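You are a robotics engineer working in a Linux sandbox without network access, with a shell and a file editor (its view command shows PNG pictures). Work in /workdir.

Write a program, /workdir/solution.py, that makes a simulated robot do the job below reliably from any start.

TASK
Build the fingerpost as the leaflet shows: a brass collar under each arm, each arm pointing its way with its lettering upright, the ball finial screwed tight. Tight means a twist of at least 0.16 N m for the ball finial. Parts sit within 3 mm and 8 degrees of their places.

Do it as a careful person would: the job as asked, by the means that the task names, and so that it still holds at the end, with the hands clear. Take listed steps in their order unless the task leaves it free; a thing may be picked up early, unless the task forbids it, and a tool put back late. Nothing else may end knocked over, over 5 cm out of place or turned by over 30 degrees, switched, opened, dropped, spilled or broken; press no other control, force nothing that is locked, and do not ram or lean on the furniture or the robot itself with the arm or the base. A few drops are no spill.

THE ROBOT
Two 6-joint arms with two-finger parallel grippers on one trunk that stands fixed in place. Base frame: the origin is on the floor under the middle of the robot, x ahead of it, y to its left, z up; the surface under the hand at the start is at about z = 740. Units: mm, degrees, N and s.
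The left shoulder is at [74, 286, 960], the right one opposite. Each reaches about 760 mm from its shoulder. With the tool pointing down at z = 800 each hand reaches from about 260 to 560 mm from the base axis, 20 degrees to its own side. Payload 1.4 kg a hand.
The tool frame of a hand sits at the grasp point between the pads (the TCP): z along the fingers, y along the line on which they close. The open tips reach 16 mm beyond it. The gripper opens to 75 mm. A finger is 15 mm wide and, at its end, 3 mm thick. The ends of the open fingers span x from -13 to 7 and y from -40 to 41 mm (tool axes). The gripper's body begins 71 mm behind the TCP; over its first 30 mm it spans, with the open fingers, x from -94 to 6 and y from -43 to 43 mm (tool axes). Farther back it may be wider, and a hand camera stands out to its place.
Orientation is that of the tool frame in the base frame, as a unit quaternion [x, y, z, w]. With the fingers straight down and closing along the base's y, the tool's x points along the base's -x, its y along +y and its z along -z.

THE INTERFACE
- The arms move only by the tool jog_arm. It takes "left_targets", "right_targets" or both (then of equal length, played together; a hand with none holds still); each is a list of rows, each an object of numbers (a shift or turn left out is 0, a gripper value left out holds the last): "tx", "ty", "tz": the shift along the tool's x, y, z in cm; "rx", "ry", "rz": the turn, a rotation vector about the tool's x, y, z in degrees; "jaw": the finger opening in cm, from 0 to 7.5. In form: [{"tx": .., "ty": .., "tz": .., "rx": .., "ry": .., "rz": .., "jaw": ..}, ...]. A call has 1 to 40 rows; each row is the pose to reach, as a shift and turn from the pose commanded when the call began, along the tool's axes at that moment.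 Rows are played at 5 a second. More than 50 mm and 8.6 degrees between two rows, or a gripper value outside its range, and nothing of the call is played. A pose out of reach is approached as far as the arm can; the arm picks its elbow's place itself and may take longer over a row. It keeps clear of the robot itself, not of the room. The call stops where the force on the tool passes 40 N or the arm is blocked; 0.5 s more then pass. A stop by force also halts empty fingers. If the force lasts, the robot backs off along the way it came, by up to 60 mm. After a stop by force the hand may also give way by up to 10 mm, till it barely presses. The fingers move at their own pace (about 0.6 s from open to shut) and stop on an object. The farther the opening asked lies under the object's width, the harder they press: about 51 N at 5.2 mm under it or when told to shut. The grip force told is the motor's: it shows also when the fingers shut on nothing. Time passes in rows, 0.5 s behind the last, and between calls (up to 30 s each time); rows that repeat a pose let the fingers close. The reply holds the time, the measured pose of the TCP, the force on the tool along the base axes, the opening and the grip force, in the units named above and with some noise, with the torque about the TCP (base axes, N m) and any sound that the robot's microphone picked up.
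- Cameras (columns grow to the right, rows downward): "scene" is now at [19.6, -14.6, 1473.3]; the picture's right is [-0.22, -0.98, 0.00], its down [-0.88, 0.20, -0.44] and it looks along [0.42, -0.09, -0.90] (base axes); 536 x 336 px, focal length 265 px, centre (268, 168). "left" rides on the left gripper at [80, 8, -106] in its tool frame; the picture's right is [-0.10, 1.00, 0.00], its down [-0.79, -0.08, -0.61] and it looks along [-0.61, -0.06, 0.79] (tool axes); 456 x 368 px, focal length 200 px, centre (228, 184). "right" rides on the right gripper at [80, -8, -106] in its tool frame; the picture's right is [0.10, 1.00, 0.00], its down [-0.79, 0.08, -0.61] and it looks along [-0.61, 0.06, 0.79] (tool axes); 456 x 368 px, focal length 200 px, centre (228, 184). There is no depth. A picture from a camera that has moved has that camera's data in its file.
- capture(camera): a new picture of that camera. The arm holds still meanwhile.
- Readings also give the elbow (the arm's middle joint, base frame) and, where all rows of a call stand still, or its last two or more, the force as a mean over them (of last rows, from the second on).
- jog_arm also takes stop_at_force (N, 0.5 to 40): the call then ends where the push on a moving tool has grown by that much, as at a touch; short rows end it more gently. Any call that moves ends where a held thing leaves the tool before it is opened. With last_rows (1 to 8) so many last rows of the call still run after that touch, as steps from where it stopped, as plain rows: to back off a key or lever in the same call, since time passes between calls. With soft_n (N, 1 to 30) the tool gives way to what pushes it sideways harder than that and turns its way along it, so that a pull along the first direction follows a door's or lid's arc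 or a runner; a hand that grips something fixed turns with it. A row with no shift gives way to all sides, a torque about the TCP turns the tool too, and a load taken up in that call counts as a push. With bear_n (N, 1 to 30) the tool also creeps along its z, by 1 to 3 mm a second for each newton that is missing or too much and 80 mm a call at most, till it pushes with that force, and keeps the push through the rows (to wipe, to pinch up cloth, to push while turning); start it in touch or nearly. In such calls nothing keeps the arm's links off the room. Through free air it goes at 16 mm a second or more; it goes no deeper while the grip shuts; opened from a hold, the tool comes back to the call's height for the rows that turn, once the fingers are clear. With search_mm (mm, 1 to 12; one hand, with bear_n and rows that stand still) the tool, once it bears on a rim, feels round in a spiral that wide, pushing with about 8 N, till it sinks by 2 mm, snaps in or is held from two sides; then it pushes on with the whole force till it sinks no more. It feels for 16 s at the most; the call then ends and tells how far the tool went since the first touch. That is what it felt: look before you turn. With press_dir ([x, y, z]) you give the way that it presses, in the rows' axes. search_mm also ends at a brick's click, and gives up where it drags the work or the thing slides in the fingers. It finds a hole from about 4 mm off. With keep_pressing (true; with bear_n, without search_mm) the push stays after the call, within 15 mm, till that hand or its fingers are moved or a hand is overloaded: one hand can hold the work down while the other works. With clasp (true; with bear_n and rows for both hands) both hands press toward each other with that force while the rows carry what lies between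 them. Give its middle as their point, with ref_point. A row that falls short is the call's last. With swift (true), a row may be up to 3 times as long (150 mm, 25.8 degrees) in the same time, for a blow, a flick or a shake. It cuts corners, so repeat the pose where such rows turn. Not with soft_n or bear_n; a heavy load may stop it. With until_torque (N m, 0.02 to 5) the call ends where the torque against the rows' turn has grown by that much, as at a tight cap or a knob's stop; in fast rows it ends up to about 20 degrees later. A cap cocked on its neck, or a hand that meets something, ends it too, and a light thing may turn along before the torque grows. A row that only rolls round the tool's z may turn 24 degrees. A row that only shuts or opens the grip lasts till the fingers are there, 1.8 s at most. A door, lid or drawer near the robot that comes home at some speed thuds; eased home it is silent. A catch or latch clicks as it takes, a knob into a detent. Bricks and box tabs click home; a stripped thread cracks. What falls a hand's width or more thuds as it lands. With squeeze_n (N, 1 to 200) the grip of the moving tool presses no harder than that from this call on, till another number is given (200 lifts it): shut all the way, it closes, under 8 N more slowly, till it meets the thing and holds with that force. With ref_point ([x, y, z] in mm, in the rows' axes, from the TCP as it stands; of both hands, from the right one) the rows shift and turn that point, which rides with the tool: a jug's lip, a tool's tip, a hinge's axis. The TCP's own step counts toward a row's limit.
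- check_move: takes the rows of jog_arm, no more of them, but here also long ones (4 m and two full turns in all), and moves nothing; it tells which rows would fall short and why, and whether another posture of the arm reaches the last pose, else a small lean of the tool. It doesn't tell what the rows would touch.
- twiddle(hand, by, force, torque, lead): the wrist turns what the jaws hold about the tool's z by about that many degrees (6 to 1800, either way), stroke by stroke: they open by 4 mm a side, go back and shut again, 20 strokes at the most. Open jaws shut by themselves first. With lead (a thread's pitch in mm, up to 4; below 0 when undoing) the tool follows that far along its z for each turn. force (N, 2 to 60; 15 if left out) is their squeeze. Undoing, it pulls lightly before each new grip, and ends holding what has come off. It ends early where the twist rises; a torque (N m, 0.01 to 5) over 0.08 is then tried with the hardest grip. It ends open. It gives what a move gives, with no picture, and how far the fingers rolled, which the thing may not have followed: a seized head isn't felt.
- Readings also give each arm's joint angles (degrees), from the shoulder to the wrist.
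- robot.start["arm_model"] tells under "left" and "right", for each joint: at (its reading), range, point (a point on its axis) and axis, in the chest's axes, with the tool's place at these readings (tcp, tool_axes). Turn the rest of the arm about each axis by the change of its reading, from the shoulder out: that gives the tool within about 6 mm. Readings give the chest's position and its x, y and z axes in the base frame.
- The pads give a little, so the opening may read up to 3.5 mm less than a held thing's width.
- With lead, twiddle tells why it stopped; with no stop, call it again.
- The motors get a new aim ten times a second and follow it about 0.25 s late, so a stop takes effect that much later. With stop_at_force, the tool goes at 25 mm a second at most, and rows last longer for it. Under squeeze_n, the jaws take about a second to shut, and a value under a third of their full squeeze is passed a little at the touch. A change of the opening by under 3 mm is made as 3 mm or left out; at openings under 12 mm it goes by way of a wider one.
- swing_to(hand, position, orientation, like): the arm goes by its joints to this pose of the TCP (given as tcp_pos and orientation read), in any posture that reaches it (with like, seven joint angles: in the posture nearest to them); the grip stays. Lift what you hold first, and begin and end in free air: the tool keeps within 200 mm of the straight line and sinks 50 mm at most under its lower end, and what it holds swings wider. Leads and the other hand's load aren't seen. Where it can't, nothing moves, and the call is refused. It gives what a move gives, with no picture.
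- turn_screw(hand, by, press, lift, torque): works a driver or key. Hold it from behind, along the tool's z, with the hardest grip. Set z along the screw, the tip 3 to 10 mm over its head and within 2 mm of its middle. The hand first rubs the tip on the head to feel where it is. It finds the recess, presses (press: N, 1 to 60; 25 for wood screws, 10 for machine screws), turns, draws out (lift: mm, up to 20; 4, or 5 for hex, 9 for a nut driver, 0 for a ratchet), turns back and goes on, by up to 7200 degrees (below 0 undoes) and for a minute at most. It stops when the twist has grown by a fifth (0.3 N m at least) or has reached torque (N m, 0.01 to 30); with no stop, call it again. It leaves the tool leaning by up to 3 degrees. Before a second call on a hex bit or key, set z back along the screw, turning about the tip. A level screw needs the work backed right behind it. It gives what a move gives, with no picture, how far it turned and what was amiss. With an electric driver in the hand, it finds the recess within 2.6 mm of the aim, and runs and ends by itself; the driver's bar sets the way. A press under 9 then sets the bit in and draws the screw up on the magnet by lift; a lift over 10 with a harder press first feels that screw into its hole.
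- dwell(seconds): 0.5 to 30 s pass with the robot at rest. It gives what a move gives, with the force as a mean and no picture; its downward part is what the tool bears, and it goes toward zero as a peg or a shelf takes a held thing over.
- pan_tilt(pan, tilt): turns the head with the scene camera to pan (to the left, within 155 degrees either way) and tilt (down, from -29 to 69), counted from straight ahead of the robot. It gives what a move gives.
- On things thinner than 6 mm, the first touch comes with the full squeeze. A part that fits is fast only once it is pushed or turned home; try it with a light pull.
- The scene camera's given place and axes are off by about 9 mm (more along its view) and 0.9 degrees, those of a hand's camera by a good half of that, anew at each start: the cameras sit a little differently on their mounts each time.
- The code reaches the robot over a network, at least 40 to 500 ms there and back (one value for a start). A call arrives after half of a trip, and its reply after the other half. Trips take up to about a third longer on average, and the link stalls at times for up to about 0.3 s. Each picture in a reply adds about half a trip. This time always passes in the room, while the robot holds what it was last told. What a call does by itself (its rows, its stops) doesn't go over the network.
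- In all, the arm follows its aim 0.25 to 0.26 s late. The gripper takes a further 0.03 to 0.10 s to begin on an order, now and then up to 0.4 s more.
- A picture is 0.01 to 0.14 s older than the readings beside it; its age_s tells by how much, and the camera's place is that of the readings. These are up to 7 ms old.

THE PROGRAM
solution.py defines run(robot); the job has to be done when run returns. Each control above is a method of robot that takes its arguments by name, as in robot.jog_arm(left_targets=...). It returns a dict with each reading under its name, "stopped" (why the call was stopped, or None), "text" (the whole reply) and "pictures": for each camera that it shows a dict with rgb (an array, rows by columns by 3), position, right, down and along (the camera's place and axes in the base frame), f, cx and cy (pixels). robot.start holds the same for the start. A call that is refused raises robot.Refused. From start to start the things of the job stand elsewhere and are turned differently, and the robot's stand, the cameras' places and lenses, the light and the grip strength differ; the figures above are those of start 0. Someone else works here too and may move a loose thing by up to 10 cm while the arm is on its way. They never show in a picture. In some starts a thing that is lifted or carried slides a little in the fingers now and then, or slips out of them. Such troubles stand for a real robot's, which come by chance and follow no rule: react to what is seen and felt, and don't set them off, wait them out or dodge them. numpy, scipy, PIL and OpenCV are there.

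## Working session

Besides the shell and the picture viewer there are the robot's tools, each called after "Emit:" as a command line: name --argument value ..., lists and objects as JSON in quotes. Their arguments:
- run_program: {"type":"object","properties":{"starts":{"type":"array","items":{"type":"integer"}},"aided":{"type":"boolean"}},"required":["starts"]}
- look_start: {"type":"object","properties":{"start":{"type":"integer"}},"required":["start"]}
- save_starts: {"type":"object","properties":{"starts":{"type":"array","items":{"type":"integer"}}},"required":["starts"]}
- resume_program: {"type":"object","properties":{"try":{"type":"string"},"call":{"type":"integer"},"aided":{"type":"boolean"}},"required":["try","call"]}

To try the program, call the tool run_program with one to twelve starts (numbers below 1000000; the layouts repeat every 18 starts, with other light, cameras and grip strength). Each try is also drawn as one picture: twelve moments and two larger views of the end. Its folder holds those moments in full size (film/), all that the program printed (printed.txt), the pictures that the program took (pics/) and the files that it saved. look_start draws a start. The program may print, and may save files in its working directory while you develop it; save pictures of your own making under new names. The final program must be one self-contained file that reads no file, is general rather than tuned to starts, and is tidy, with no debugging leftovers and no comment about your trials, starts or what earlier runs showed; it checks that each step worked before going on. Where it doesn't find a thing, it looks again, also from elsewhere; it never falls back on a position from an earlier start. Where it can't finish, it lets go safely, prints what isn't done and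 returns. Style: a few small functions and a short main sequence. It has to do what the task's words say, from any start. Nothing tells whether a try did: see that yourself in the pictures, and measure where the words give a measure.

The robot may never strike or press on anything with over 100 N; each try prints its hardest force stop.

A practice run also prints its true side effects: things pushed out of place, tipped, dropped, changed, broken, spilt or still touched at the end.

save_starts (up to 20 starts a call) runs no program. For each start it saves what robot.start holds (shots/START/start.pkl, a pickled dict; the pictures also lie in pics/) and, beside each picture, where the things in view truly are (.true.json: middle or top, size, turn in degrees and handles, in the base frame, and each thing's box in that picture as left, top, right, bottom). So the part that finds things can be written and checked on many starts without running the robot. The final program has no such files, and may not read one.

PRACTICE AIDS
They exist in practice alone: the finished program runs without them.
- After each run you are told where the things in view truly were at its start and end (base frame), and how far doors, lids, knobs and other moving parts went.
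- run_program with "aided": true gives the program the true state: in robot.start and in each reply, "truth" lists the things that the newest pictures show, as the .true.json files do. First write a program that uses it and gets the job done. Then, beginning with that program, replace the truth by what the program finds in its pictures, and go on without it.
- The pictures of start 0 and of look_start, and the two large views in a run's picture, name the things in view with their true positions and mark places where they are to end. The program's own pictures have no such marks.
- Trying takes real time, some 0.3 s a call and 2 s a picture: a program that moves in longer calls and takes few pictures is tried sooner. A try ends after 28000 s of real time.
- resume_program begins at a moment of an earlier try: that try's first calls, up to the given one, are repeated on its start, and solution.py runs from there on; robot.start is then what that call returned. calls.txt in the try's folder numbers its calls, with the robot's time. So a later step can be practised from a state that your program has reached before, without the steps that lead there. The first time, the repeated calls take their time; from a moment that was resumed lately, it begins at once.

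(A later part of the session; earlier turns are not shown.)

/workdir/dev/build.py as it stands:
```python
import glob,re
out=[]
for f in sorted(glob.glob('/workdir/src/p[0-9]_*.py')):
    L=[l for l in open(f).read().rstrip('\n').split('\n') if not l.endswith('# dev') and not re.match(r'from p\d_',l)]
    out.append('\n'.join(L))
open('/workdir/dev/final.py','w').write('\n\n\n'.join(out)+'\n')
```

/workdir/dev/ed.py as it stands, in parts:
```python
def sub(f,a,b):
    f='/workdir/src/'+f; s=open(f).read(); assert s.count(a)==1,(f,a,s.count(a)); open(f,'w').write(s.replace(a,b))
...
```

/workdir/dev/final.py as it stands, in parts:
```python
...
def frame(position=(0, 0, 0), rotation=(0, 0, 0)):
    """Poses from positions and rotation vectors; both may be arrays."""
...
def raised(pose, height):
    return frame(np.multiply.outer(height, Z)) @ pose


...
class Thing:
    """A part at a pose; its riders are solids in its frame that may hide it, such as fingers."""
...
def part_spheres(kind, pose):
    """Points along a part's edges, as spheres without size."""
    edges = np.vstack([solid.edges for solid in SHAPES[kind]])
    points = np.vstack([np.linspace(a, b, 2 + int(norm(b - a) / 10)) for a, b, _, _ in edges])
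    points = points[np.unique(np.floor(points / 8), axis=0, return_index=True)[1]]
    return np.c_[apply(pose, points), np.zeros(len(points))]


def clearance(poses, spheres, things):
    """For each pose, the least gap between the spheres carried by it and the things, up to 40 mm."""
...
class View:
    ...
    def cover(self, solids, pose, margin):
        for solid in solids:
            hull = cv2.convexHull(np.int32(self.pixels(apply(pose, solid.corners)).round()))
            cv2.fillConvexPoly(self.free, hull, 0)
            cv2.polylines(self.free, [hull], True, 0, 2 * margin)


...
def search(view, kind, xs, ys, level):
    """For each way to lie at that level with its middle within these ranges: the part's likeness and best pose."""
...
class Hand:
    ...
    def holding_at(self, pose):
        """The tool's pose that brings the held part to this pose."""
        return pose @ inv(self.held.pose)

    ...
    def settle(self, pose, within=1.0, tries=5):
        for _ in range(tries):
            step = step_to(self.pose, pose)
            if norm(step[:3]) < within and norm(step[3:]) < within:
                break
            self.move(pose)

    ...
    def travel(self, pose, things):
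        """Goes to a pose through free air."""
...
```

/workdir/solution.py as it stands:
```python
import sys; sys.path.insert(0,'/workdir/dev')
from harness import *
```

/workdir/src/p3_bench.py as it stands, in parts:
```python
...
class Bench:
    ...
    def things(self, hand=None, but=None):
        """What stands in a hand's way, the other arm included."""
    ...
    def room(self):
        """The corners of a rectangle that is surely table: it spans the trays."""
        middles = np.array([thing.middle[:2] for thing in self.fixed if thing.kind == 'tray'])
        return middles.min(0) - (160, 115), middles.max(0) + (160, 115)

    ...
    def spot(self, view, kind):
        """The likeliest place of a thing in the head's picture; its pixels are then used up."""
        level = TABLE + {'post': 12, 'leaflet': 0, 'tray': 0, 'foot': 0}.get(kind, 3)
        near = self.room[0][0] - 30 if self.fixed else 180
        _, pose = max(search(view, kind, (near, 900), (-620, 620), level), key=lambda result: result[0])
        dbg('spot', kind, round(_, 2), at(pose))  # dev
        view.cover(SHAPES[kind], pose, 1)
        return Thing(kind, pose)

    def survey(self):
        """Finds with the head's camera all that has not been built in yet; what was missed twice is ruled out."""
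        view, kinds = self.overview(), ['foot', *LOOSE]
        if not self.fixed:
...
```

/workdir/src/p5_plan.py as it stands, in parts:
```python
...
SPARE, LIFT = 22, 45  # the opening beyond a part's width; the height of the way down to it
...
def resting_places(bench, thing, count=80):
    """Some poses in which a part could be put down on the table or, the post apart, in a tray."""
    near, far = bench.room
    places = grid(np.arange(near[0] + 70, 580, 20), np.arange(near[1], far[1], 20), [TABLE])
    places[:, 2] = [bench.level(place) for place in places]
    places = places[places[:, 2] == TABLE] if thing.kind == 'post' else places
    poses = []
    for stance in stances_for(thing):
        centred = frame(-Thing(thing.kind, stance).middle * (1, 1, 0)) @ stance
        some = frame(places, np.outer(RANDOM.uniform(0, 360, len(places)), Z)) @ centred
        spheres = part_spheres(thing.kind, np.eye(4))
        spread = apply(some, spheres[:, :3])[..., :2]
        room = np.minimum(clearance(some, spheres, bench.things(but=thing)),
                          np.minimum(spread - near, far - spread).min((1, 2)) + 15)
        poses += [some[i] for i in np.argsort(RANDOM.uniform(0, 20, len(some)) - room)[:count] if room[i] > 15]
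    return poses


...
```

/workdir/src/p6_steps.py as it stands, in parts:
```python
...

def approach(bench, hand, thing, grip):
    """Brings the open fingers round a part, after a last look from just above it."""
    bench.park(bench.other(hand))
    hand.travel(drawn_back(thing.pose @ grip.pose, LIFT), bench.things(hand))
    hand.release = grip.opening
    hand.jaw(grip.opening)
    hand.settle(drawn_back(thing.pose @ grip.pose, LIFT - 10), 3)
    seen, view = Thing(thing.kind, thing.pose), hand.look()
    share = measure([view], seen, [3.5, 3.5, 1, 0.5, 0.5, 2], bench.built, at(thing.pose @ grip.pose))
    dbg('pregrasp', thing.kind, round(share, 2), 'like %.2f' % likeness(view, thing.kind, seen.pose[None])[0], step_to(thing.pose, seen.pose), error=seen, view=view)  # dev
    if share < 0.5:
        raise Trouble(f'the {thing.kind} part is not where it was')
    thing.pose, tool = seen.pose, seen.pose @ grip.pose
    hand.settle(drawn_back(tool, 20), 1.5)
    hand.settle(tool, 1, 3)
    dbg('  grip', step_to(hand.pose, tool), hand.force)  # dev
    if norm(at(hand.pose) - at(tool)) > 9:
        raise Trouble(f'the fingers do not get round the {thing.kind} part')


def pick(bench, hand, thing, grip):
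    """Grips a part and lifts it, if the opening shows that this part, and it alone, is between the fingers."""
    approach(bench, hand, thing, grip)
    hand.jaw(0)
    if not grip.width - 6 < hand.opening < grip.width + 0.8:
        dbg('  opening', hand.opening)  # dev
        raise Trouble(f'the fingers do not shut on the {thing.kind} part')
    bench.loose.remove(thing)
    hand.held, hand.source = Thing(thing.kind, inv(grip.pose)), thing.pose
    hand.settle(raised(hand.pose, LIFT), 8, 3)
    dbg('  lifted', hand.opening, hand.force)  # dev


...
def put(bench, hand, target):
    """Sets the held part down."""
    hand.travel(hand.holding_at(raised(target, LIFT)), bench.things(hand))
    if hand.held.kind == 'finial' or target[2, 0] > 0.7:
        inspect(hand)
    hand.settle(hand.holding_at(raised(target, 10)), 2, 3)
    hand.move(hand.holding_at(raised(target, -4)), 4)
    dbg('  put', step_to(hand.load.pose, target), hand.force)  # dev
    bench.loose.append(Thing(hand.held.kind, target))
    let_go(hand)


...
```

```bash
cd /workdir/dev; cp -r ../src ../src_043; python - <<'E'
from ed import *
sub('p3_bench.py',"""        near = self.room[0][0] - 30 if self.fixed else 180
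        _, pose = max(search(view, kind, (near, 900), (-620, 620), level), key=lambda result: result[0])
        dbg('spot', kind, round(_, 2), at(pose))  # dev
        view.cover(SHAPES[kind], pose, 1)
        return Thing(kind, pose)
""","""        near = self.room[0][0] - 30 if self.fixed else 180
        ranges = ((550, 950), (-400, 400)) if kind == 'leaflet' else ((near, 900), (-620, 620))
        thing = Thing(kind, max(search(view, kind, *ranges, level), key=lambda result: result[0])[1])
        if kind == 'leaflet':
            fit([view], thing, [30, 30, 0.1, 0.1, 0.1, 6], reaches=(8, 5, 3, 2))
        dbg('spot', kind, 0, at(thing.pose))  # dev
        view.cover(SHAPES[kind], thing.pose, 1)
        return thing
""")
sub('p5_plan.py',"""        some = frame(places, np.outer(RANDOM.uniform(0, 360, len(places)), Z)) @ centred
        spheres = part_spheres(thing.kind, np.eye(4))
""","""        some = frame(places, np.outer(RANDOM.uniform(0, 360, len(places)), Z))
        spheres = np.vstack([part_spheres(thing.kind, pose) for pose in raised(centred, (0, LIFT / 2, LIFT))])
""")
sub('p5_plan.py',"""        poses += [some[i] for i in np.argsort(RANDOM.uniform(0, 20, len(some)) - room)[:count] if room[i] > 15]
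""","""        roomiest = np.argsort(RANDOM.uniform(0, 20, len(some)) - room)[:count]
        poses += [some[i] @ centred for i in roomiest if room[i] > 15]
""")
sub('p6_steps.py',"""def approach(bench, hand, thing, grip):""","""def free_rise(bench, kind, pose):
    \"\"\"How far a part can be lifted straight up from this pose; it may lie under an arm of the fingerpost.\"\"\"
    heights, signs = np.arange(15, LIFT + 1, 5), [thing for thing in bench.built if thing.kind in ARMS]
    blocked = clearance(raised(pose, heights), part_spheres(kind, np.eye(4)), signs) < 10
    return heights[max(blocked.argmax() - 1, 0)] if blocked.any() else LIFT


def approach(bench, hand, thing, grip):""")
sub('p6_steps.py',"hand.settle(raised(hand.pose, LIFT), 8, 3)","hand.settle(raised(hand.pose, free_rise(bench, thing.kind, thing.pose)), 8, 3)")
sub('p6_steps.py',"    hand.travel(hand.holding_at(raised(target, LIFT)), bench.things(hand))\n","    hand.travel(hand.holding_at(raised(target, free_rise(bench, hand.held.kind, target))), bench.things(hand))\n")
E
cd /workdir; diff -r src src_043 -x __pycache__; cat dev/t31.py; export OMP_NUM_THREADS=1; cd dev; (timeout 400 python t31.py 1 25 arm > o0.txt 2>&1 & timeout 400 python t31.py 2 25 collar,finial > o1.txt 2>&1; wait); tail -8 o0.txt o1.txt
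```

```text
diff -r -x __pycache__ src/p3_bench.py src_043/p3_bench.py
78,84c78,81
<         ranges = ((550, 950), (-400, 400)) if kind == 'leaflet' else ((near, 900), (-620, 620))
<         thing = Thing(kind, max(search(view, kind, *ranges, level), key=lambda result: result[0])[1])
<         if kind == 'leaflet':
<             fit([view], thing, [30, 30, 0.1, 0.1, 0.1, 6], reaches=(8, 5, 3, 2))
<         dbg('spot', kind, 0, at(thing.pose))  # dev
<         view.cover(SHAPES[kind], thing.pose, 1)
<         return thing
---
>         _, pose = max(search(view, kind, (near, 900), (-620, 620), level), key=lambda result: result[0])
>         dbg('spot', kind, round(_, 2), at(pose))  # dev
>         view.cover(SHAPES[kind], pose, 1)
>         return Thing(kind, pose)
diff -r -x __pycache__ src/p5_plan.py src_043/p5_plan.py
102,103c102,103
<         some = frame(places, np.outer(RANDOM.uniform(0, 360, len(places)), Z))
<         spheres = np.vstack([part_spheres(thing.kind, pose) for pose in raised(centred, (0, LIFT / 2, LIFT))])
---
>         some = frame(places, np.outer(RANDOM.uniform(0, 360, len(places)), Z)) @ centred
>         spheres = part_spheres(thing.kind, np.eye(4))
107,108c107
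<         roomiest = np.argsort(RANDOM.uniform(0, 20, len(some)) - room)[:count]
<         poses += [some[i] @ centred for i in roomiest if room[i] > 15]
---
>         poses += [some[i] for i in np.argsort(RANDOM.uniform(0, 20, len(some)) - room)[:count] if room[i] > 15]
diff -r -x __pycache__ src/p6_steps.py src_043/p6_steps.py
4,10d3
< def free_rise(bench, kind, pose):
<     """How far a part can be lifted straight up from this pose; it may lie under an arm of the fingerpost."""
<     heights, signs = np.arange(15, LIFT + 1, 5), [thing for thing in bench.built if thing.kind in ARMS]
<     blocked = clearance(raised(pose, heights), part_spheres(kind, np.eye(4)), signs) < 10
<     return heights[max(blocked.argmax() - 1, 0)] if blocked.any() else LIFT
< 
< 
40c33
<     hand.settle(raised(hand.pose, free_rise(bench, thing.kind, thing.pose)), 8, 3)
---
>     hand.settle(raised(hand.pose, LIFT), 8, 3)
65c58
<     hand.travel(hand.holding_at(raised(target, free_rise(bench, hand.held.kind, target))), bench.things(hand))
---
>     hand.travel(hand.holding_at(raised(target, LIFT)), bench.things(hand))
"planner on random drops near the fingerpost"
from pic import *
import builtins,time,sys
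LAST=[None]
builtins.dbg=lambda *a,**k: LAST.__setitem__(0,a) if a[0]=='plan' else 0
from p7_main import *
import p5_plan
rng=np.random.default_rng(int(sys.argv[1])); N=int(sys.argv[2]); kinds=sys.argv[3].split(',')
steps=leaflet()
for it in range(N):
    s=rng.choice([1,3,4,5,6,8,10,12,13,14,16,17]); want=rng.choice(kinds)
    idx=[i for i,st in enumerate(steps) if (len(st)>2 and (st[2]==want or want=='arm' and st[2] in ARMS)) or want=='finial' and st[1] is add_finial]
    i=rng.choice(idx); b=cpload('038_start%d'%s,len(steps)-i)
    b.shunned=[Thing('cloth', frame((*b.room[0] + (320, -170), TABLE)))]
    st=steps[i]; kind='finial' if want=='finial' else st[2]
    t=[x for x in b.loose if x.kind==kind][0]
    if kind=='post':
        foot=[x for x in b.loose if x.kind=='foot'][0]; b.loose.remove(foot); foot.pose=frame((388,0,740)); b.built=[foot]
    part=b.expect('finial',POST_TOP+26.5) if kind=='finial' else b.expect(*st[2:])
    c=at(b.built[0].pose)
    for _ in range(1000):
        rot,h=LYING[kind][rng.choice([0,0,2,2,2]) if kind in ARMS else rng.choice([0,1,1,1]) if kind=='collar' else 0]
        a=rng.uniform(0,360); r=rng.uniform(70,200); p=c+r*np.array([np.cos(np.radians(a)),np.sin(np.radians(a)),0])
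        stance=frame(h*Z,rot)@turn(X,rng.choice([0,180]) if kind in ARMS else 0)
        stance=frame(-Thing(kind,stance).middle*(1,1,0))@stance
        p[2]=b.level(p); t.pose=frame(p,rng.uniform(0,360)*Z)@stance
        if p[0]>b.room[0][0]+10 and clearance(t.pose[None],part_spheres(kind,np.eye(4)),b.things(but=t))[0]>1: break
    index, height = {'post': (0, BOSS), 'finial': (-1, POST_TOP + STUD)}.get(part.kind, (1, POST_TOP))
    socket=c+height*Z; rim = raised(part.pose, socket[2] - corners_of(part.kind)[:, 2].min() - at(part.pose)[2])
    depth = min(at(rim)[2] - at(part.pose)[2], GUIDED); goals=raised(rim, -depth) @ twins(part.kind)
    b.retrying=True; hist=[]; t0=time.time(); start=t.pose
    for k in range(7):
        try:
            hand,grip,target,done=plan(b,t,goals,depth+HOVER+8); hist.append(LAST[0][4][5:]+('!' if done else '>%s'%'xyz'[abs(target[2,:3]).argmax()]))
            if done: break
            t.pose=target
        except Trouble as e:
            hist.append('NO' if np.isfinite(taking_costs(b,t,Grips(kind)).min()) else 'NOTAKE')
            if hist[-3:]==[hist[-1]]*3: break
    print('s%d'%s,kind,'foot yaw %d'%round(yaw_of(b.built[0].pose[:3,0])),'rel',(Thing(kind,start).middle-c)[:2].round(),'up',start[2,:3].round(),'yaw %d'%yaw_of(start[:3,2 if kind in('post','finial') else 0]),*hist,'%.0fs'%(time.time()-t0),flush=True)tail: option used in invalid context -- 8
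```

```bash
cd /workdir/dev; cat o0.txt; tail -n 12 o1.txt; cd ..; python dev/build.py; python dev/unused.py; awk 'length>120' dev/final.py; wc -l dev/final.py; grep -n "dbg\|# dev\|save(" dev/final.py
```

```text
s8 green foot yaw -89 rel [119. 152.] up [-0. -1.  0.] yaw 112 13.0>x 7.2>z 2.3! 29s
s16 green foot yaw -180 rel [-119.   76.] up [ 0.  0. -1.] yaw 9 18.8>z 16.2>x 7.2>z 1.9! 44s
s16 red foot yaw -180 rel [-83. 151.] up [-0. -1.  0.] yaw 109 16.7>x 7.7>z 2.4! 26s
s3 green foot yaw 89 rel [-25. 131.] up [ 0.  0. -1.] yaw -6 15.1>x 7.7>z 2.4! 26s
s13 white foot yaw 89 rel [ 33. 149.] up [-0.  1. -0.] yaw -70 22.5>y 13.4>x 8.5>z 2.5! 34s
s17 white foot yaw -89 rel [156.  24.] up [-0. -1.  0.] yaw -29 22.3>y 13.4>x 7.9>z 3.3! 49s
s17 white foot yaw -89 rel [120.  94.] up [-0.  1. -0.] yaw 136 14.2>x 8.5>z 2.3! 25s
s1 red foot yaw -91 rel [-77. 118.] up [ 0.  0. -1.] yaw 70 12.4>x 8.2>z 2.5! 32s
s14 white foot yaw 180 rel [74. 61.] up [-0.  1. -0.] yaw 102 14.9>x 9.4>z 3.0! 35s
s4 yellow foot yaw -90 rel [   9. -147.] up [ 0.  0. -1.] yaw -29 13.4>x 7.4>z 1.3! 24s
s17 red foot yaw -89 rel [118.  62.] up [ 0.  0. -1.] yaw 76 12.7>x 7.6>z 1.4! 27s
s5 blue foot yaw -90 rel [116. 157.] up [-0. -1.  0.] yaw 144 16.0>x 7.7>z 1.6! 25s
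s13 yellow foot yaw 89 rel [117. 117.] up [-0. -1.  0.] yaw 67 14.1>x 8.0>z 1.8! 22s
s10 finial foot yaw -91 rel [  12. -122.] up [-1.  0.  0.] yaw 70 9.9>x 3.1! 31s
s17 collar foot yaw -89 rel [104.  75.] up [0. 1. 0.] yaw 175 3.4! 1s
s14 finial foot yaw 180 rel [ 97. -22.] up [-1.  0.  0.] yaw -111 6.9>z 0.3! 23s
s12 finial foot yaw 0 rel [105.  28.] up [-1.  0.  0.] yaw -26 9.3>x 1.7! 26s
s10 collar foot yaw -91 rel [ 32. 123.] up [0. 1. 0.] yaw 108 9.7>y 3.3! 12s
s3 collar foot yaw 89 rel [ 164. -105.] up [0. 0. 1.] yaw 21 1.3! 1s
s5 finial foot yaw -90 rel [ 52. 119.] up [-1.  0.  0.] yaw -119 6.7>x 1.8! 39s
s4 finial foot yaw -90 rel [ 116. -128.] up [-1.  0.  0.] yaw 18 8.1>x 2.0! 26s
s16 finial foot yaw -180 rel [-87. -83.] up [-1.  0.  0.] yaw 160 7.4>z 1.0! 30s
s17 finial foot yaw -89 rel [  63. -126.] up [-1.  0.  0.] yaw -74 1.3! 13s
s14 collar foot yaw 180 rel [106. -96.] up [0. 1. 0.] yaw -103 10.0>y 4.0! 9s
s12 collar foot yaw 0 rel [-20.  81.] up [0. 1. 0.] yaw 1 12.5>y 2.9! 23s
unused def run
1617 dev/final.py
```

```bash
cd /workdir; cp dev/final.py solution.py; cp dev/final.py dev/final_044.py; python -c "import solution; print('ok')"
```

```text
ok
```

Emit:
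run_program --starts '[140,141,142,143,144,145,146,147,148,149,150,151]'

```text
start 140: the program ran to its end; ended at 2045 s after 888 calls; force stops 0; side effects: none; picture: runs/044_start140/film.png
truly, at the start (base frame, mm): iron signpost foot middle [527.0, 150.0, 762.0], turned -87.0 degrees; square post middle [501.0, -181.0, 758.0], turned 94.0 degrees; brass collar middle [643.0, -163.0, 750.0], turned 171.0 degrees; blue sign arm middle [537.0, 436.0, 757.0], turned -90.0 degrees; brass collar middle [420.0, -317.0, 750.0], turned 94.0 degrees; yellow sign arm middle [363.0, 436.0, 757.0], turned -90.0 degrees; brass collar middle [506.0, -251.0, 750.0], turned 94.0 degrees; green sign arm middle [738.0, 338.0, 753.0], turned -107.0 degrees; brass collar middle [510.0, -311.0, 750.0], turned 94.0 degrees; red sign arm middle [421.0, 436.0, 757.0], turned -90.0 degrees; brass collar middle [513.0, -57.0, 746.0], turned -13.0 degrees; white sign arm middle [479.0, 436.0, 757.0], turned -90.0 degrees; ball finial middle [642.0, -279.0, 759.0], turned -87.0 degrees; collar tray middle [505.0, -246.0, 746.0], turned -86.0 degrees; sign arm tray middle [479.0, 435.0, 746.0], turned -90.0 degrees; orange t-shirt middle [647.0, -540.0, 775.0], its own corners (two of the hem, then the upper outer ends) [[567.0, -535.0, 742.0], [642.0, -517.0, 741.0], [664.0, -638.0, 741.0], [586.0, -467.0, 743.0]], the middle of its top edge [739.0, -592.0, 742.0], 17% lying open
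truly, at the end (base frame, mm): iron signpost foot middle [387.0, -2.0, 762.0], turned -90.0 degrees; square post middle [387.0, -1.0, 869.0], turned -180.0 degrees; brass collar middle [387.0, -2.0, 866.0], turned 166.0 degrees; blue sign arm middle [386.0, -61.0, 809.0], turned -90.0 degrees; brass collar middle [387.0, -2.0, 904.0], turned 46.0 degrees; yellow sign arm middle [387.0, 57.0, 847.0], turned 90.0 degrees; brass collar middle [386.0, -1.0, 828.0], turned 104.0 degrees; green sign arm middle [328.0, -2.0, 885.0], turned 180.0 degrees; brass collar middle [387.0, -2.0, 942.0], turned -152.0 degrees; red sign arm middle [387.0, -61.0, 923.0], turned -90.0 degrees; brass collar middle [387.0, -2.0, 790.0], turned -22.0 degrees; white sign arm middle [386.0, 58.0, 960.0], turned 91.0 degrees; ball finial middle [386.0, -2.0, 996.0], turned -93.0 degrees; sign arm tray middle [480.0, 435.0, 746.0], turned -90.0 degrees; orange t-shirt middle [647.0, -540.0, 775.0], its own corners (two of the hem, then the upper outer ends) [[567.0, -535.0, 742.0], [642.0, -517.0, 741.0], [664.0, -638.0, 741.0], [586.0, -467.0, 743.0]], the middle of its top edge [739.0, -592.0, 742.0], 17% lying open; collar tray middle [505.0, -246.0, 746.0], turned -86.0 degrees
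fit the post: the stud of the post is not seen
fit the collar under the red arm: the collar part is not where it was
fit the red arm: stopped in row 1 (left hand): the held thing left the tool; the commanded pose is now the measured one
screw the finial tight: the fingers do not get round the finial part
The fingerpost is built.

start 141: the program ran to its end; ended at 1941 s after 786 calls; force stops 0; side effects: none; picture: runs/044_start141/film.png
truly, at the start (base frame, mm): iron signpost foot middle [515.0, 24.0, 762.0], turned 177.0 degrees; square post middle [435.0, -200.0, 758.0], turned 91.0 degrees; brass collar middle [373.0, -269.0, 750.0], turned -99.0 degrees; blue sign arm middle [497.0, 422.0, 757.0], turned -94.0 degrees; brass collar middle [346.0, -331.0, 750.0], turned 91.0 degrees; yellow sign arm middle [324.0, 434.0, 757.0], turned -94.0 degrees; brass collar middle [435.0, -270.0, 750.0], turned 91.0 degrees; green sign arm middle [696.0, 544.0, 753.0], turned 102.0 degrees; brass collar middle [436.0, -330.0, 750.0], turned 91.0 degrees; red sign arm middle [382.0, 430.0, 757.0], turned -94.0 degrees; brass collar middle [374.0, -80.0, 746.0], turned -28.0 degrees; white sign arm middle [440.0, 426.0, 757.0], turned -94.0 degrees; ball finial middle [672.0, -166.0, 755.0], turned 60.0 degrees; collar tray middle [435.0, -265.0, 746.0], turned -89.0 degrees; sign arm tray middle [440.0, 425.0, 746.0], turned -94.0 degrees
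truly, at the end (base frame, mm): iron signpost foot middle [387.0, 29.0, 762.0], turned 179.0 degrees; square post middle [387.0, 29.0, 869.0], turned -180.0 degrees; brass collar middle [387.0, 29.0, 828.0], turned -78.0 degrees; blue sign arm middle [328.0, 30.0, 809.0], turned 179.0 degrees; brass collar middle [387.0, 29.0, 942.0], turned 169.0 degrees; yellow sign arm middle [446.0, 28.0, 847.0], turned -1.0 degrees; brass collar middle [387.0, 29.0, 866.0], turned -138.0 degrees; green sign arm middle [388.0, 88.0, 885.0], turned 89.0 degrees; brass collar middle [387.0, 29.0, 904.0], turned -109.0 degrees; red sign arm middle [328.0, 30.0, 923.0], turned 179.0 degrees; brass collar middle [387.0, 29.0, 790.0], turned -11.0 degrees; white sign arm middle [446.0, 29.0, 960.0], turned 0.0 degrees; ball finial middle [387.0, 29.0, 996.0], turned 96.0 degrees; sign arm tray middle [439.0, 425.0, 746.0], turned -94.0 degrees; orange t-shirt middle [597.0, -540.0, 775.0], its own corners (two of the hem, then the upper outer ends) [[516.0, -535.0, 742.0], [592.0, -517.0, 741.0], [613.0, -638.0, 741.0], [536.0, -467.0, 743.0]], the middle of its top edge [689.0, -593.0, 742.0], 17% lying open; collar tray middle [436.0, -264.0, 746.0], turned -89.0 degrees
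The fingerpost is built.

start 142: the program ran to its end; ended at 1789 s after 858 calls; force stops 0; side effects: none; picture: runs/044_start142/film.png
truly, at the start (base frame, mm): iron signpost foot middle [462.0, -4.0, 762.0], turned -12.0 degrees; square post middle [452.0, -193.0, 758.0], turned 93.0 degrees; brass collar middle [334.0, -37.0, 746.0], turned 78.0 degrees; blue sign arm middle [490.0, 409.0, 757.0], turned -101.0 degrees; brass collar middle [369.0, -328.0, 750.0], turned 93.0 degrees; yellow sign arm middle [319.0, 443.0, 757.0], turned -101.0 degrees; brass collar middle [456.0, -263.0, 750.0], turned 93.0 degrees; green sign arm middle [562.0, 380.0, 757.0], turned 75.0 degrees; brass collar middle [459.0, -323.0, 750.0], turned 93.0 degrees; red sign arm middle [376.0, 432.0, 757.0], turned -101.0 degrees; brass collar middle [537.0, -105.0, 746.0], turned 95.0 degrees; white sign arm middle [433.0, 420.0, 757.0], turned -101.0 degrees; ball finial middle [594.0, -341.0, 759.0], turned 44.0 degrees; collar tray middle [456.0, -258.0, 746.0], turned -87.0 degrees; sign arm tray middle [433.0, 419.0, 746.0], turned -101.0 degrees
truly, at the end (base frame, mm): iron signpost foot middle [378.0, 66.0, 762.0], turned -1.0 degrees; square post middle [378.0, 66.0, 869.0], turned -180.0 degrees; brass collar middle [379.0, 66.0, 790.0], turned 158.0 degrees; blue sign arm middle [437.0, 66.0, 809.0], turned 0.0 degrees; brass collar middle [378.0, 66.0, 904.0], turned -102.0 degrees; yellow sign arm middle [319.0, 66.0, 847.0], turned 180.0 degrees; brass collar middle [378.0, 66.0, 866.0], turned -140.0 degrees; green sign arm middle [378.0, 7.0, 885.0], turned -90.0 degrees; brass collar middle [378.0, 66.0, 942.0], turned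 135.0 degrees; red sign arm middle [437.0, 66.0, 923.0], turned 0.0 degrees; brass collar middle [378.0, 66.0, 828.0], turned -137.0 degrees; white sign arm middle [319.0, 65.0, 960.0], turned -179.0 degrees; ball finial middle [378.0, 66.0, 996.0], turned 7.0 degrees; sign arm tray middle [434.0, 419.0, 746.0], turned -101.0 degrees; orange t-shirt middle [597.0, -540.0, 775.0], its own corners (two of the hem, then the upper outer ends) [[516.0, -535.0, 742.0], [592.0, -517.0, 741.0], [613.0, -638.0, 741.0], [536.0, -467.0, 743.0]], the middle of its top edge [689.0, -593.0, 742.0], 17% lying open; collar tray middle [459.0, -258.0, 746.0], turned -86.0 degrees
The fingerpost is built.

start 143: the program ran to its end; ended at 1497 s after 698 calls; force stops 0; side effects: none; picture: runs/044_start143/film.png
truly, at the start (base frame, mm): iron signpost foot middle [529.0, -65.0, 762.0], turned 49.0 degrees; square post middle [438.0, -340.0, 758.0], turned 90.0 degrees; brass collar middle [510.0, -184.0, 746.0], turned -153.0 degrees; blue sign arm middle [494.0, 268.0, 757.0], turned -89.0 degrees; brass collar middle [348.0, -470.0, 750.0], turned 90.0 degrees; yellow sign arm middle [320.0, 265.0, 757.0], turned -89.0 degrees; brass collar middle [438.0, -410.0, 750.0], turned 90.0 degrees; green sign arm middle [632.0, 131.0, 753.0], turned -95.0 degrees; brass collar middle [438.0, -470.0, 750.0], turned 90.0 degrees; red sign arm middle [378.0, 266.0, 757.0], turned -89.0 degrees; brass collar middle [430.0, -193.0, 746.0], turned 77.0 degrees; white sign arm middle [436.0, 267.0, 757.0], turned -89.0 degrees; ball finial middle [635.0, -312.0, 755.0], turned -45.0 degrees; sign arm tray middle [436.0, 266.0, 746.0], turned -89.0 degrees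; collar tray middle [438.0, -405.0, 746.0], turned -90.0 degrees
truly, at the end (base frame, mm): iron signpost foot middle [383.0, -1.0, 762.0], turned 0.0 degrees; square post middle [383.0, -1.0, 869.0], turned -178.0 degrees; brass collar middle [383.0, -1.0, 828.0], turned -178.0 degrees; blue sign arm middle [442.0, 0.0, 809.0], turned 1.0 degrees; brass collar middle [383.0, -1.0, 904.0], turned 180.0 degrees; yellow sign arm middle [324.0, -1.0, 847.0], turned -179.0 degrees; brass collar middle [383.0, -1.0, 866.0], turned 164.0 degrees; green sign arm middle [384.0, -60.0, 885.0], turned -89.0 degrees; brass collar middle [383.0, -1.0, 942.0], turned 143.0 degrees; red sign arm middle [442.0, 0.0, 923.0], turned 1.0 degrees; brass collar middle [383.0, -1.0, 790.0], turned 108.0 degrees; white sign arm middle [324.0, -2.0, 960.0], turned -179.0 degrees; ball finial middle [383.0, -1.0, 996.0], turned -59.0 degrees; collar tray middle [438.0, -405.0, 746.0], turned -90.0 degrees; sign arm tray middle [436.0, 266.0, 746.0], turned -89.0 degrees; orange t-shirt middle [597.0, -690.0, 775.0], its own corners (two of the hem, then the upper outer ends) [[516.0, -685.0, 742.0], [592.0, -667.0, 741.0], [613.0, -788.0, 741.0], [536.0, -617.0, 743.0]], the middle of its top edge [689.0, -743.0, 742.0], 17% lying open
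The fingerpost is built.

start 144: the program ran to its end; ended at 3106 s after 1156 calls; force stops 0; side effects: none; picture: runs/044_start144/film.png
truly, at the start (base frame, mm): iron signpost foot middle [417.0, -120.0, 762.0], turned 105.0 degrees; square post middle [388.0, -340.0, 758.0], turned 90.0 degrees; brass collar middle [491.0, -276.0, 746.0], turned 131.0 degrees; blue sign arm middle [436.0, 268.0, 757.0], turned -94.0 degrees; brass collar middle [298.0, -470.0, 750.0], turned 90.0 degrees; yellow sign arm middle [263.0, 279.0, 757.0], turned -94.0 degrees; brass collar middle [388.0, -410.0, 750.0], turned 90.0 degrees; green sign arm middle [646.0, 355.0, 753.0], turned 60.0 degrees; brass collar middle [388.0, -470.0, 750.0], turned 90.0 degrees; red sign arm middle [321.0, 275.0, 757.0], turned -94.0 degrees; brass collar middle [495.0, -374.0, 750.0], turned -175.0 degrees; white sign arm middle [378.0, 272.0, 757.0], turned -94.0 degrees; ball finial middle [514.0, -483.0, 759.0], turned 48.0 degrees; collar tray middle [388.0, -405.0, 746.0], turned -90.0 degrees; sign arm tray middle [378.0, 271.0, 746.0], turned -94.0 degrees; fingerpost leaflet middle [701.0, -101.0, 873.0], turned -98.0 degrees
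truly, at the end (base frame, mm): iron signpost foot middle [423.0, 181.0, 802.0], turned -3.0 degrees; blue sign arm middle [479.0, 134.0, 820.0], turned -4.0 degrees; yellow sign arm middle [360.0, 105.0, 836.0], turned 179.0 degrees; green sign arm middle [421.0, 44.0, 804.0], turned -82.0 degrees; red sign arm middle [475.0, 32.0, 870.0], turned -4.0 degrees; white sign arm middle [356.0, 3.0, 886.0], turned 179.0 degrees; ball finial middle [413.0, -30.0, 905.0], turned -165.0 degrees; collar tray middle [390.0, -405.0, 746.0], turned -90.0 degrees; sign arm tray middle [382.0, 297.0, 746.0], turned -90.0 degrees; orange t-shirt middle [547.0, -690.0, 775.0], its own corners (two of the hem, then the upper outer ends) [[467.0, -685.0, 742.0], [542.0, -667.0, 741.0], [564.0, -788.0, 741.0], [487.0, -617.0, 743.0]], the middle of its top edge [639.0, -742.0, 742.0], 17% lying open
fit the white arm: stopped in row 4 (left hand): the held thing left the tool; the commanded pose is now the measured one
screw the finial tight: stopped in row 9 (right hand): the held thing left the tool; the commanded pose is now the measured one
screw the finial tight: row 1 steps farther than a row can; nothing moved
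screw the finial tight: no finial part in sight
screw the finial tight: no finial part in sight
screw the finial tight: no finial part in sight
screw the finial tight: no finial part in sight
screw the finial tight: no finial part in sight
screw the finial tight: no finial part in sight
screw the finial tight: no finial part in sight
screw the finial tight: no finial part in sight
Not done: screw the finial tight, move the hands clear

start 145: the program ran to its end; ended at 1646 s after 514 calls; force stops 0; side effects: none; picture: runs/044_start145/film.png
truly, at the start (base frame, mm): iron signpost foot middle [416.0, 42.0, 762.0], turned -14.0 degrees; square post middle [388.0, -240.0, 758.0], turned 90.0 degrees; brass collar middle [286.0, -299.0, 750.0], turned 2.0 degrees; blue sign arm middle [440.0, 374.0, 757.0], turned -94.0 degrees; brass collar middle [298.0, -370.0, 750.0], turned 90.0 degrees; yellow sign arm middle [267.0, 386.0, 757.0], turned -94.0 degrees; brass collar middle [388.0, -310.0, 750.0], turned 90.0 degrees; green sign arm middle [503.0, 343.0, 757.0], turned 95.0 degrees; brass collar middle [388.0, -370.0, 750.0], turned 90.0 degrees; red sign arm middle [325.0, 382.0, 757.0], turned -94.0 degrees; brass collar middle [341.0, -296.0, 750.0], turned -21.0 degrees; white sign arm middle [383.0, 378.0, 757.0], turned -94.0 degrees; ball finial middle [660.0, -219.0, 755.0], turned -79.0 degrees; sign arm tray middle [382.0, 377.0, 746.0], turned -94.0 degrees; collar tray middle [388.0, -305.0, 746.0], turned -90.0 degrees; fingerpost leaflet middle [698.0, 143.0, 873.0], turned -87.0 degrees
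truly, at the end (base frame, mm): iron signpost foot middle [377.0, -6.0, 770.0], turned 89.0 degrees; square post middle [479.0, -81.0, 746.0], turned -134.0 degrees; brass collar middle [286.0, -299.0, 750.0], turned 2.0 degrees; blue sign arm middle [440.0, 374.0, 757.0], turned -94.0 degrees; brass collar middle [298.0, -370.0, 750.0], turned 90.0 degrees; yellow sign arm middle [267.0, 386.0, 757.0], turned -94.0 degrees; brass collar middle [388.0, -310.0, 750.0], turned 90.0 degrees; green sign arm middle [503.0, 343.0, 757.0], turned 95.0 degrees; brass collar middle [388.0, -370.0, 750.0], turned 90.0 degrees; red sign arm middle [325.0, 382.0, 757.0], turned -94.0 degrees; brass collar middle [341.0, -296.0, 750.0], turned -21.0 degrees; white sign arm middle [383.0, 378.0, 757.0], turned -94.0 degrees; ball finial middle [660.0, -219.0, 755.0], turned -79.0 degrees; sign arm tray middle [382.0, 377.0, 746.0], turned -94.0 degrees; orange t-shirt middle [547.0, -590.0, 775.0], its own corners (two of the hem, then the upper outer ends) [[466.0, -585.0, 742.0], [542.0, -567.0, 741.0], [563.0, -688.0, 741.0], [486.0, -517.0, 743.0]], the middle of its top edge [639.0, -643.0, 742.0], 17% lying open; collar tray middle [388.0, -305.0, 746.0], turned -90.0 degrees
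fit the post: the stud of the post is not seen
fit the post: the post part is not in its place
fit the post: no foot part in sight
fit the post: no post part in sight
fit the post: no foot part in sight
fit the post: the stud of the post is not seen
fit the post: the stud of the post is not seen
fit the post: no post part in sight
fit the post: the foot part is not where it was
fit the post: the stud of the post is not seen
Not done: fit the post, fit the collar under the blue arm, fit the blue arm, fit the collar under the yellow arm, fit the yellow arm, fit the collar under the green arm, fit the green arm, fit the collar under the red arm, fit the red arm, fit the collar under the white arm, fit the white arm, screw the finial tight, move the hands clear

start 146: the program ran to its end; ended at 1561 s after 702 calls; force stops 0; side effects: none; picture: runs/044_start146/film.png
truly, at the start (base frame, mm): iron signpost foot middle [470.0, -65.0, 762.0], turned 48.0 degrees; square post middle [386.0, -338.0, 758.0], turned 90.0 degrees; brass collar middle [402.0, -232.0, 746.0], turned 48.0 degrees; blue sign arm middle [446.0, 266.0, 757.0], turned -90.0 degrees; brass collar middle [297.0, -469.0, 750.0], turned 90.0 degrees; yellow sign arm middle [272.0, 266.0, 757.0], turned -90.0 degrees; brass collar middle [386.0, -408.0, 750.0], turned 90.0 degrees; green sign arm middle [623.0, 299.0, 753.0], turned -64.0 degrees; brass collar middle [387.0, -468.0, 750.0], turned 90.0 degrees; red sign arm middle [330.0, 266.0, 757.0], turned -90.0 degrees; brass collar middle [483.0, -226.0, 746.0], turned 138.0 degrees; white sign arm middle [388.0, 266.0, 757.0], turned -90.0 degrees; ball finial middle [521.0, -472.0, 759.0], turned -109.0 degrees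; collar tray middle [386.0, -403.0, 746.0], turned -90.0 degrees; sign arm tray middle [388.0, 265.0, 746.0], turned -90.0 degrees; fingerpost leaflet middle [721.0, -193.0, 873.0], turned -88.0 degrees
truly, at the end (base frame, mm): iron signpost foot middle [386.0, 2.0, 762.0], turned 90.0 degrees; square post middle [386.0, 2.0, 869.0], turned -179.0 degrees; brass collar middle [386.0, 3.0, 790.0], turned 100.0 degrees; blue sign arm middle [386.0, 61.0, 809.0], turned 90.0 degrees; brass collar middle [386.0, 2.0, 942.0], turned -73.0 degrees; yellow sign arm middle [389.0, -57.0, 847.0], turned -88.0 degrees; brass collar middle [386.0, 2.0, 866.0], turned 167.0 degrees; green sign arm middle [445.0, 3.0, 885.0], turned 1.0 degrees; brass collar middle [386.0, 2.0, 904.0], turned 175.0 degrees; red sign arm middle [384.0, 61.0, 923.0], turned 91.0 degrees; brass collar middle [386.0, 2.0, 828.0], turned 168.0 degrees; white sign arm middle [388.0, -57.0, 960.0], turned -88.0 degrees; ball finial middle [386.0, 2.0, 996.0], turned 22.0 degrees; collar tray middle [387.0, -403.0, 746.0], turned -90.0 degrees; sign arm tray middle [388.0, 265.0, 746.0], turned -90.0 degrees; orange t-shirt middle [547.0, -690.0, 775.0], its own corners (two of the hem, then the upper outer ends) [[466.0, -685.0, 742.0], [542.0, -667.0, 741.0], [563.0, -788.0, 741.0], [486.0, -617.0, 743.0]], the middle of its top edge [639.0, -743.0, 742.0], 17% lying open
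The fingerpost is built.

start 147: the program ran to its end; ended at 1533 s after 740 calls; force stops 0; side effects: none; picture: runs/044_start147/film.png
truly, at the start (base frame, mm): iron signpost foot middle [513.0, -17.0, 762.0], turned 157.0 degrees; square post middle [488.0, -290.0, 758.0], turned 90.0 degrees; brass collar middle [631.0, -177.0, 746.0], turned 46.0 degrees; blue sign arm middle [537.0, 346.0, 757.0], turned -89.0 degrees; brass collar middle [398.0, -420.0, 750.0], turned 90.0 degrees; yellow sign arm middle [363.0, 343.0, 757.0], turned -89.0 degrees; brass collar middle [488.0, -360.0, 750.0], turned 90.0 degrees; green sign arm middle [805.0, 313.0, 753.0], turned 14.0 degrees; brass collar middle [488.0, -420.0, 750.0], turned 90.0 degrees; red sign arm middle [421.0, 344.0, 757.0], turned -89.0 degrees; brass collar middle [403.0, -134.0, 746.0], turned 63.0 degrees; white sign arm middle [479.0, 345.0, 757.0], turned -89.0 degrees; ball finial middle [627.0, -439.0, 759.0], turned 85.0 degrees; sign arm tray middle [479.0, 344.0, 746.0], turned -89.0 degrees; collar tray middle [488.0, -355.0, 746.0], turned -90.0 degrees
truly, at the end (base frame, mm): iron signpost foot middle [384.0, 0.0, 762.0], turned 179.0 degrees; square post middle [384.0, 0.0, 869.0], turned -180.0 degrees; brass collar middle [384.0, 0.0, 828.0], turned 134.0 degrees; blue sign arm middle [325.0, 0.0, 809.0], turned 180.0 degrees; brass collar middle [384.0, 0.0, 904.0], turned -104.0 degrees; yellow sign arm middle [443.0, 0.0, 847.0], turned 0.0 degrees; brass collar middle [384.0, 0.0, 866.0], turned -142.0 degrees; green sign arm middle [384.0, 59.0, 885.0], turned 90.0 degrees; brass collar middle [384.0, 0.0, 942.0], turned 134.0 degrees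; red sign arm middle [324.0, -1.0, 923.0], turned -179.0 degrees; brass collar middle [384.0, 0.0, 790.0], turned -3.0 degrees; white sign arm middle [443.0, 0.0, 959.0], turned 0.0 degrees; ball finial middle [384.0, 0.0, 996.0], turned 152.0 degrees; sign arm tray middle [480.0, 344.0, 746.0], turned -89.0 degrees; collar tray middle [486.0, -350.0, 746.0], turned -89.0 degrees; orange t-shirt middle [647.0, -640.0, 775.0], its own corners (two of the hem, then the upper outer ends) [[567.0, -635.0, 742.0], [642.0, -617.0, 741.0], [664.0, -738.0, 741.0], [587.0, -567.0, 743.0]], the middle of its top edge [739.0, -692.0, 742.0], 17% lying open
The fingerpost is built.

start 148: the program ran to its end; ended at 1851 s after 904 calls; force stops 0; side effects: none; picture: runs/044_start148/film.png
truly, at the start (base frame, mm): iron signpost foot middle [441.0, 96.0, 762.0], turned 28.0 degrees; square post middle [438.0, -290.0, 758.0], turned 90.0 degrees; brass collar middle [507.0, -142.0, 746.0], turned -21.0 degrees; blue sign arm middle [500.0, 346.0, 757.0], turned -87.0 degrees; brass collar middle [348.0, -420.0, 750.0], turned 90.0 degrees; yellow sign arm middle [326.0, 338.0, 757.0], turned -87.0 degrees; brass collar middle [438.0, -360.0, 750.0], turned 90.0 degrees; green sign arm middle [625.0, 165.0, 753.0], turned -108.0 degrees; brass collar middle [438.0, -420.0, 750.0], turned 90.0 degrees; red sign arm middle [384.0, 341.0, 757.0], turned -87.0 degrees; brass collar middle [438.0, -193.0, 746.0], turned -146.0 degrees; white sign arm middle [442.0, 344.0, 757.0], turned -87.0 degrees; ball finial middle [571.0, -445.0, 759.0], turned -1.0 degrees; sign arm tray middle [442.0, 343.0, 746.0], turned -87.0 degrees; collar tray middle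 [438.0, -355.0, 746.0], turned -90.0 degrees
truly, at the end (base frame, mm): iron signpost foot middle [384.0, -3.0, 762.0], turned 90.0 degrees; blue sign arm middle [384.0, 56.0, 809.0], turned 90.0 degrees; yellow sign arm middle [384.0, -62.0, 847.0], turned -90.0 degrees; green sign arm middle [443.0, -3.0, 885.0], turned 0.0 degrees; brass collar middle [384.0, -3.0, 942.0], turned -105.0 degrees; red sign arm middle [384.0, 56.0, 923.0], turned 90.0 degrees; white sign arm middle [385.0, -63.0, 959.0], turned -89.0 degrees; ball finial middle [384.0, -4.0, 996.0], turned -129.0 degrees; collar tray middle [438.0, -355.0, 746.0], turned -90.0 degrees; sign arm tray middle [444.0, 343.0, 746.0], turned -87.0 degrees; orange t-shirt middle [597.0, -640.0, 775.0], its own corners (two of the hem, then the upper outer ends) [[517.0, -635.0, 742.0], [592.0, -617.0, 741.0], [614.0, -738.0, 741.0], [537.0, -567.0, 743.0]], the middle of its top edge [689.0, -692.0, 742.0], 17% lying open
fit the red arm: stopped in row 1 (left hand): the held thing left the tool; the commanded pose is now the measured one
screw the finial tight: stopped in row 18 (right hand): the held thing left the tool; the commanded pose is now the measured one
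The fingerpost is built.

start 149: the program ran to its end; ended at 1696 s after 778 calls; force stops 0; side effects: none; picture: runs/044_start149/film.png
truly, at the start (base frame, mm): iron signpost foot middle [446.0, 21.0, 762.0], turned 11.0 degrees; square post middle [388.0, -240.0, 758.0], turned 90.0 degrees; brass collar middle [321.0, -320.0, 750.0], turned -163.0 degrees; blue sign arm middle [444.0, 370.0, 757.0], turned -90.0 degrees; brass collar middle [298.0, -370.0, 750.0], turned 90.0 degrees; yellow sign arm middle [270.0, 371.0, 757.0], turned -90.0 degrees; brass collar middle [388.0, -310.0, 750.0], turned 90.0 degrees; green sign arm middle [552.0, 235.0, 753.0], turned -151.0 degrees; brass collar middle [388.0, -370.0, 750.0], turned 90.0 degrees; red sign arm middle [328.0, 370.0, 757.0], turned -90.0 degrees; brass collar middle [543.0, -173.0, 746.0], turned -5.0 degrees; white sign arm middle [386.0, 370.0, 757.0], turned -90.0 degrees; ball finial middle [579.0, -346.0, 755.0], turned -10.0 degrees; sign arm tray middle [386.0, 369.0, 746.0], turned -90.0 degrees; collar tray middle [388.0, -305.0, 746.0], turned -90.0 degrees; fingerpost leaflet middle [744.0, 128.0, 873.0], turned -88.0 degrees
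truly, at the end (base frame, mm): iron signpost foot middle [386.0, -2.0, 762.0], turned 0.0 degrees; square post middle [385.0, -1.0, 869.0], turned -179.0 degrees; brass collar middle [385.0, -2.0, 866.0], turned -7.0 degrees; blue sign arm middle [445.0, -1.0, 809.0], turned 0.0 degrees; brass collar middle [385.0, -2.0, 942.0], turned -178.0 degrees; yellow sign arm middle [327.0, -2.0, 847.0], turned -180.0 degrees; brass collar middle [385.0, -2.0, 828.0], turned -139.0 degrees; green sign arm middle [386.0, -61.0, 885.0], turned -90.0 degrees; brass collar middle [385.0, -2.0, 904.0], turned -108.0 degrees; red sign arm middle [444.0, -1.0, 923.0], turned 1.0 degrees; brass collar middle [385.0, -2.0, 790.0], turned 7.0 degrees; white sign arm middle [326.0, -3.0, 960.0], turned -179.0 degrees; ball finial middle [385.0, -1.0, 996.0], turned -65.0 degrees; sign arm tray middle [386.0, 369.0, 746.0], turned -90.0 degrees; collar tray middle [388.0, -305.0, 746.0], turned -90.0 degrees; orange t-shirt middle [547.0, -590.0, 775.0], its own corners (two of the hem, then the upper outer ends) [[467.0, -585.0, 742.0], [542.0, -567.0, 741.0], [564.0, -688.0, 741.0], [487.0, -517.0, 743.0]], the middle of its top edge [639.0, -642.0, 742.0], 17% lying open
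fit the collar under the yellow arm: the collar part is not where it was
The fingerpost is built.

start 150: the program ran to its end; ended at 1998 s after 879 calls; force stops 0; side effects: none; picture: runs/044_start150/film.png
truly, at the start (base frame, mm): iron signpost foot middle [520.0, -58.0, 762.0], turned -103.0 degrees; square post middle [488.0, -330.0, 758.0], turned 88.0 degrees; brass collar middle [582.0, -232.0, 746.0], turned 32.0 degrees; blue sign arm middle [541.0, 231.0, 757.0], turned -90.0 degrees; brass collar middle [393.0, -456.0, 750.0], turned 88.0 degrees; yellow sign arm middle [367.0, 229.0, 757.0], turned -90.0 degrees; brass collar middle [485.0, -400.0, 750.0], turned 88.0 degrees; green sign arm middle [742.0, 229.0, 753.0], turned 26.0 degrees; brass collar middle [483.0, -460.0, 750.0], turned 88.0 degrees; red sign arm middle [425.0, 230.0, 757.0], turned -90.0 degrees; brass collar middle [594.0, -388.0, 750.0], turned 105.0 degrees; white sign arm middle [483.0, 230.0, 757.0], turned -90.0 degrees; ball finial middle [758.0, -323.0, 755.0], turned -173.0 degrees; sign arm tray middle [483.0, 229.0, 746.0], turned -90.0 degrees; collar tray middle [485.0, -395.0, 746.0], turned -92.0 degrees
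truly, at the end (base frame, mm): iron signpost foot middle [387.0, -1.0, 762.0], turned -88.0 degrees; blue sign arm middle [389.0, -60.0, 809.0], turned -88.0 degrees; yellow sign arm middle [385.0, 58.0, 847.0], turned 92.0 degrees; green sign arm middle [328.0, -3.0, 885.0], turned -178.0 degrees; brass collar middle [387.0, -1.0, 942.0], turned -131.0 degrees; red sign arm middle [389.0, -60.0, 923.0], turned -88.0 degrees; white sign arm middle [385.0, 58.0, 959.0], turned 92.0 degrees; ball finial middle [387.0, -1.0, 996.0], turned -79.0 degrees; collar tray middle [486.0, -395.0, 746.0], turned -92.0 degrees; sign arm tray middle [483.0, 229.0, 746.0], turned -90.0 degrees
fit the blue arm: stopped in row 1 (left hand): the held thing left the tool; the commanded pose is now the measured one
fit the green arm: stopped in row 16 (left hand): the held thing left the tool; the commanded pose is now the measured one
screw the finial tight: stopped in row 19 (right hand): the held thing left the tool; the commanded pose is now the measured one
The fingerpost is built.

start 151: the program ran to its end; ended at 1871 s after 766 calls; force stops 0; side effects: none; picture: runs/044_start151/film.png
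truly, at the start (base frame, mm): iron signpost foot middle [479.0, 17.0, 762.0], turned -26.0 degrees; square post middle [438.0, -240.0, 758.0], turned 90.0 degrees; brass collar middle [450.0, -175.0, 746.0], turned -75.0 degrees; blue sign arm middle [496.0, 366.0, 757.0], turned -90.0 degrees; brass collar middle [348.0, -370.0, 750.0], turned 90.0 degrees; yellow sign arm middle [322.0, 366.0, 757.0], turned -90.0 degrees; brass collar middle [438.0, -310.0, 750.0], turned 90.0 degrees; green sign arm middle [729.0, 278.0, 753.0], turned -18.0 degrees; brass collar middle [438.0, -370.0, 750.0], turned 90.0 degrees; red sign arm middle [380.0, 366.0, 757.0], turned -90.0 degrees; brass collar middle [540.0, -175.0, 746.0], turned -134.0 degrees; white sign arm middle [438.0, 366.0, 757.0], turned -90.0 degrees; ball finial middle [570.0, -392.0, 759.0], turned 131.0 degrees; sign arm tray middle [438.0, 365.0, 746.0], turned -90.0 degrees; collar tray middle [438.0, -305.0, 746.0], turned -90.0 degrees; orange t-shirt middle [597.0, -590.0, 775.0], its own corners (two of the hem, then the upper outer ends) [[517.0, -585.0, 742.0], [592.0, -567.0, 741.0], [614.0, -688.0, 741.0], [537.0, -517.0, 743.0]], the middle of its top edge [689.0, -642.0, 742.0], 17% lying open
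truly, at the end (base frame, mm): iron signpost foot middle [385.0, -1.0, 762.0], turned 0.0 degrees; square post middle [385.0, -1.0, 869.0], turned -180.0 degrees; brass collar middle [385.0, -1.0, 790.0], turned 76.0 degrees; blue sign arm middle [444.0, -1.0, 809.0], turned 0.0 degrees; brass collar middle [384.0, -1.0, 904.0], turned -114.0 degrees; yellow sign arm middle [326.0, -1.0, 847.0], turned 180.0 degrees; brass collar middle [384.0, -1.0, 866.0], turned -118.0 degrees; green sign arm middle [384.0, -60.0, 885.0], turned -90.0 degrees; brass collar middle [385.0, -1.0, 942.0], turned 148.0 degrees; red sign arm middle [444.0, -1.0, 923.0], turned 0.0 degrees; brass collar middle [384.0, -1.0, 828.0], turned 14.0 degrees; white sign arm middle [325.0, -1.0, 960.0], turned 180.0 degrees; ball finial middle [384.0, -1.0, 996.0], turned -112.0 degrees; sign arm tray middle [439.0, 365.0, 746.0], turned -90.0 degrees; collar tray middle [440.0, -304.0, 746.0], turned -90.0 degrees; orange t-shirt middle [597.0, -590.0, 775.0], its own corners (two of the hem, then the upper outer ends) [[517.0, -585.0, 742.0], [592.0, -567.0, 741.0], [614.0, -688.0, 741.0], [537.0, -517.0, 743.0]], the middle of its top edge [689.0, -642.0, 742.0], 17% lying open
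fit the collar under the red arm: the collar part is not where it was
The fingerpost is built.
```

```bash
cd /workdir/runs/044_start144; ls; ls film; wc -l calls.txt; grep -n "left the tool\|Refused\|refused\|farther" calls.txt | cut -c1-300; sed -n 1,3p calls.txt | cut -c1-300
```

```text
calls.txt
film
film.png
pics
printed.txt
solution.py
00_0s.png
01_295s.png
02_1272s.png
03_1931s.png
04_2125s.png
05_2334s.png
06_2548s.png
07_2664s.png
08_2740s.png
09_2860s.png
10_3009s.png
11_3106s.png
1155 calls.txt
1 2.8 s jog_arm
2 7.1 s jog_arm
3 8.6 s pan_tilt
```

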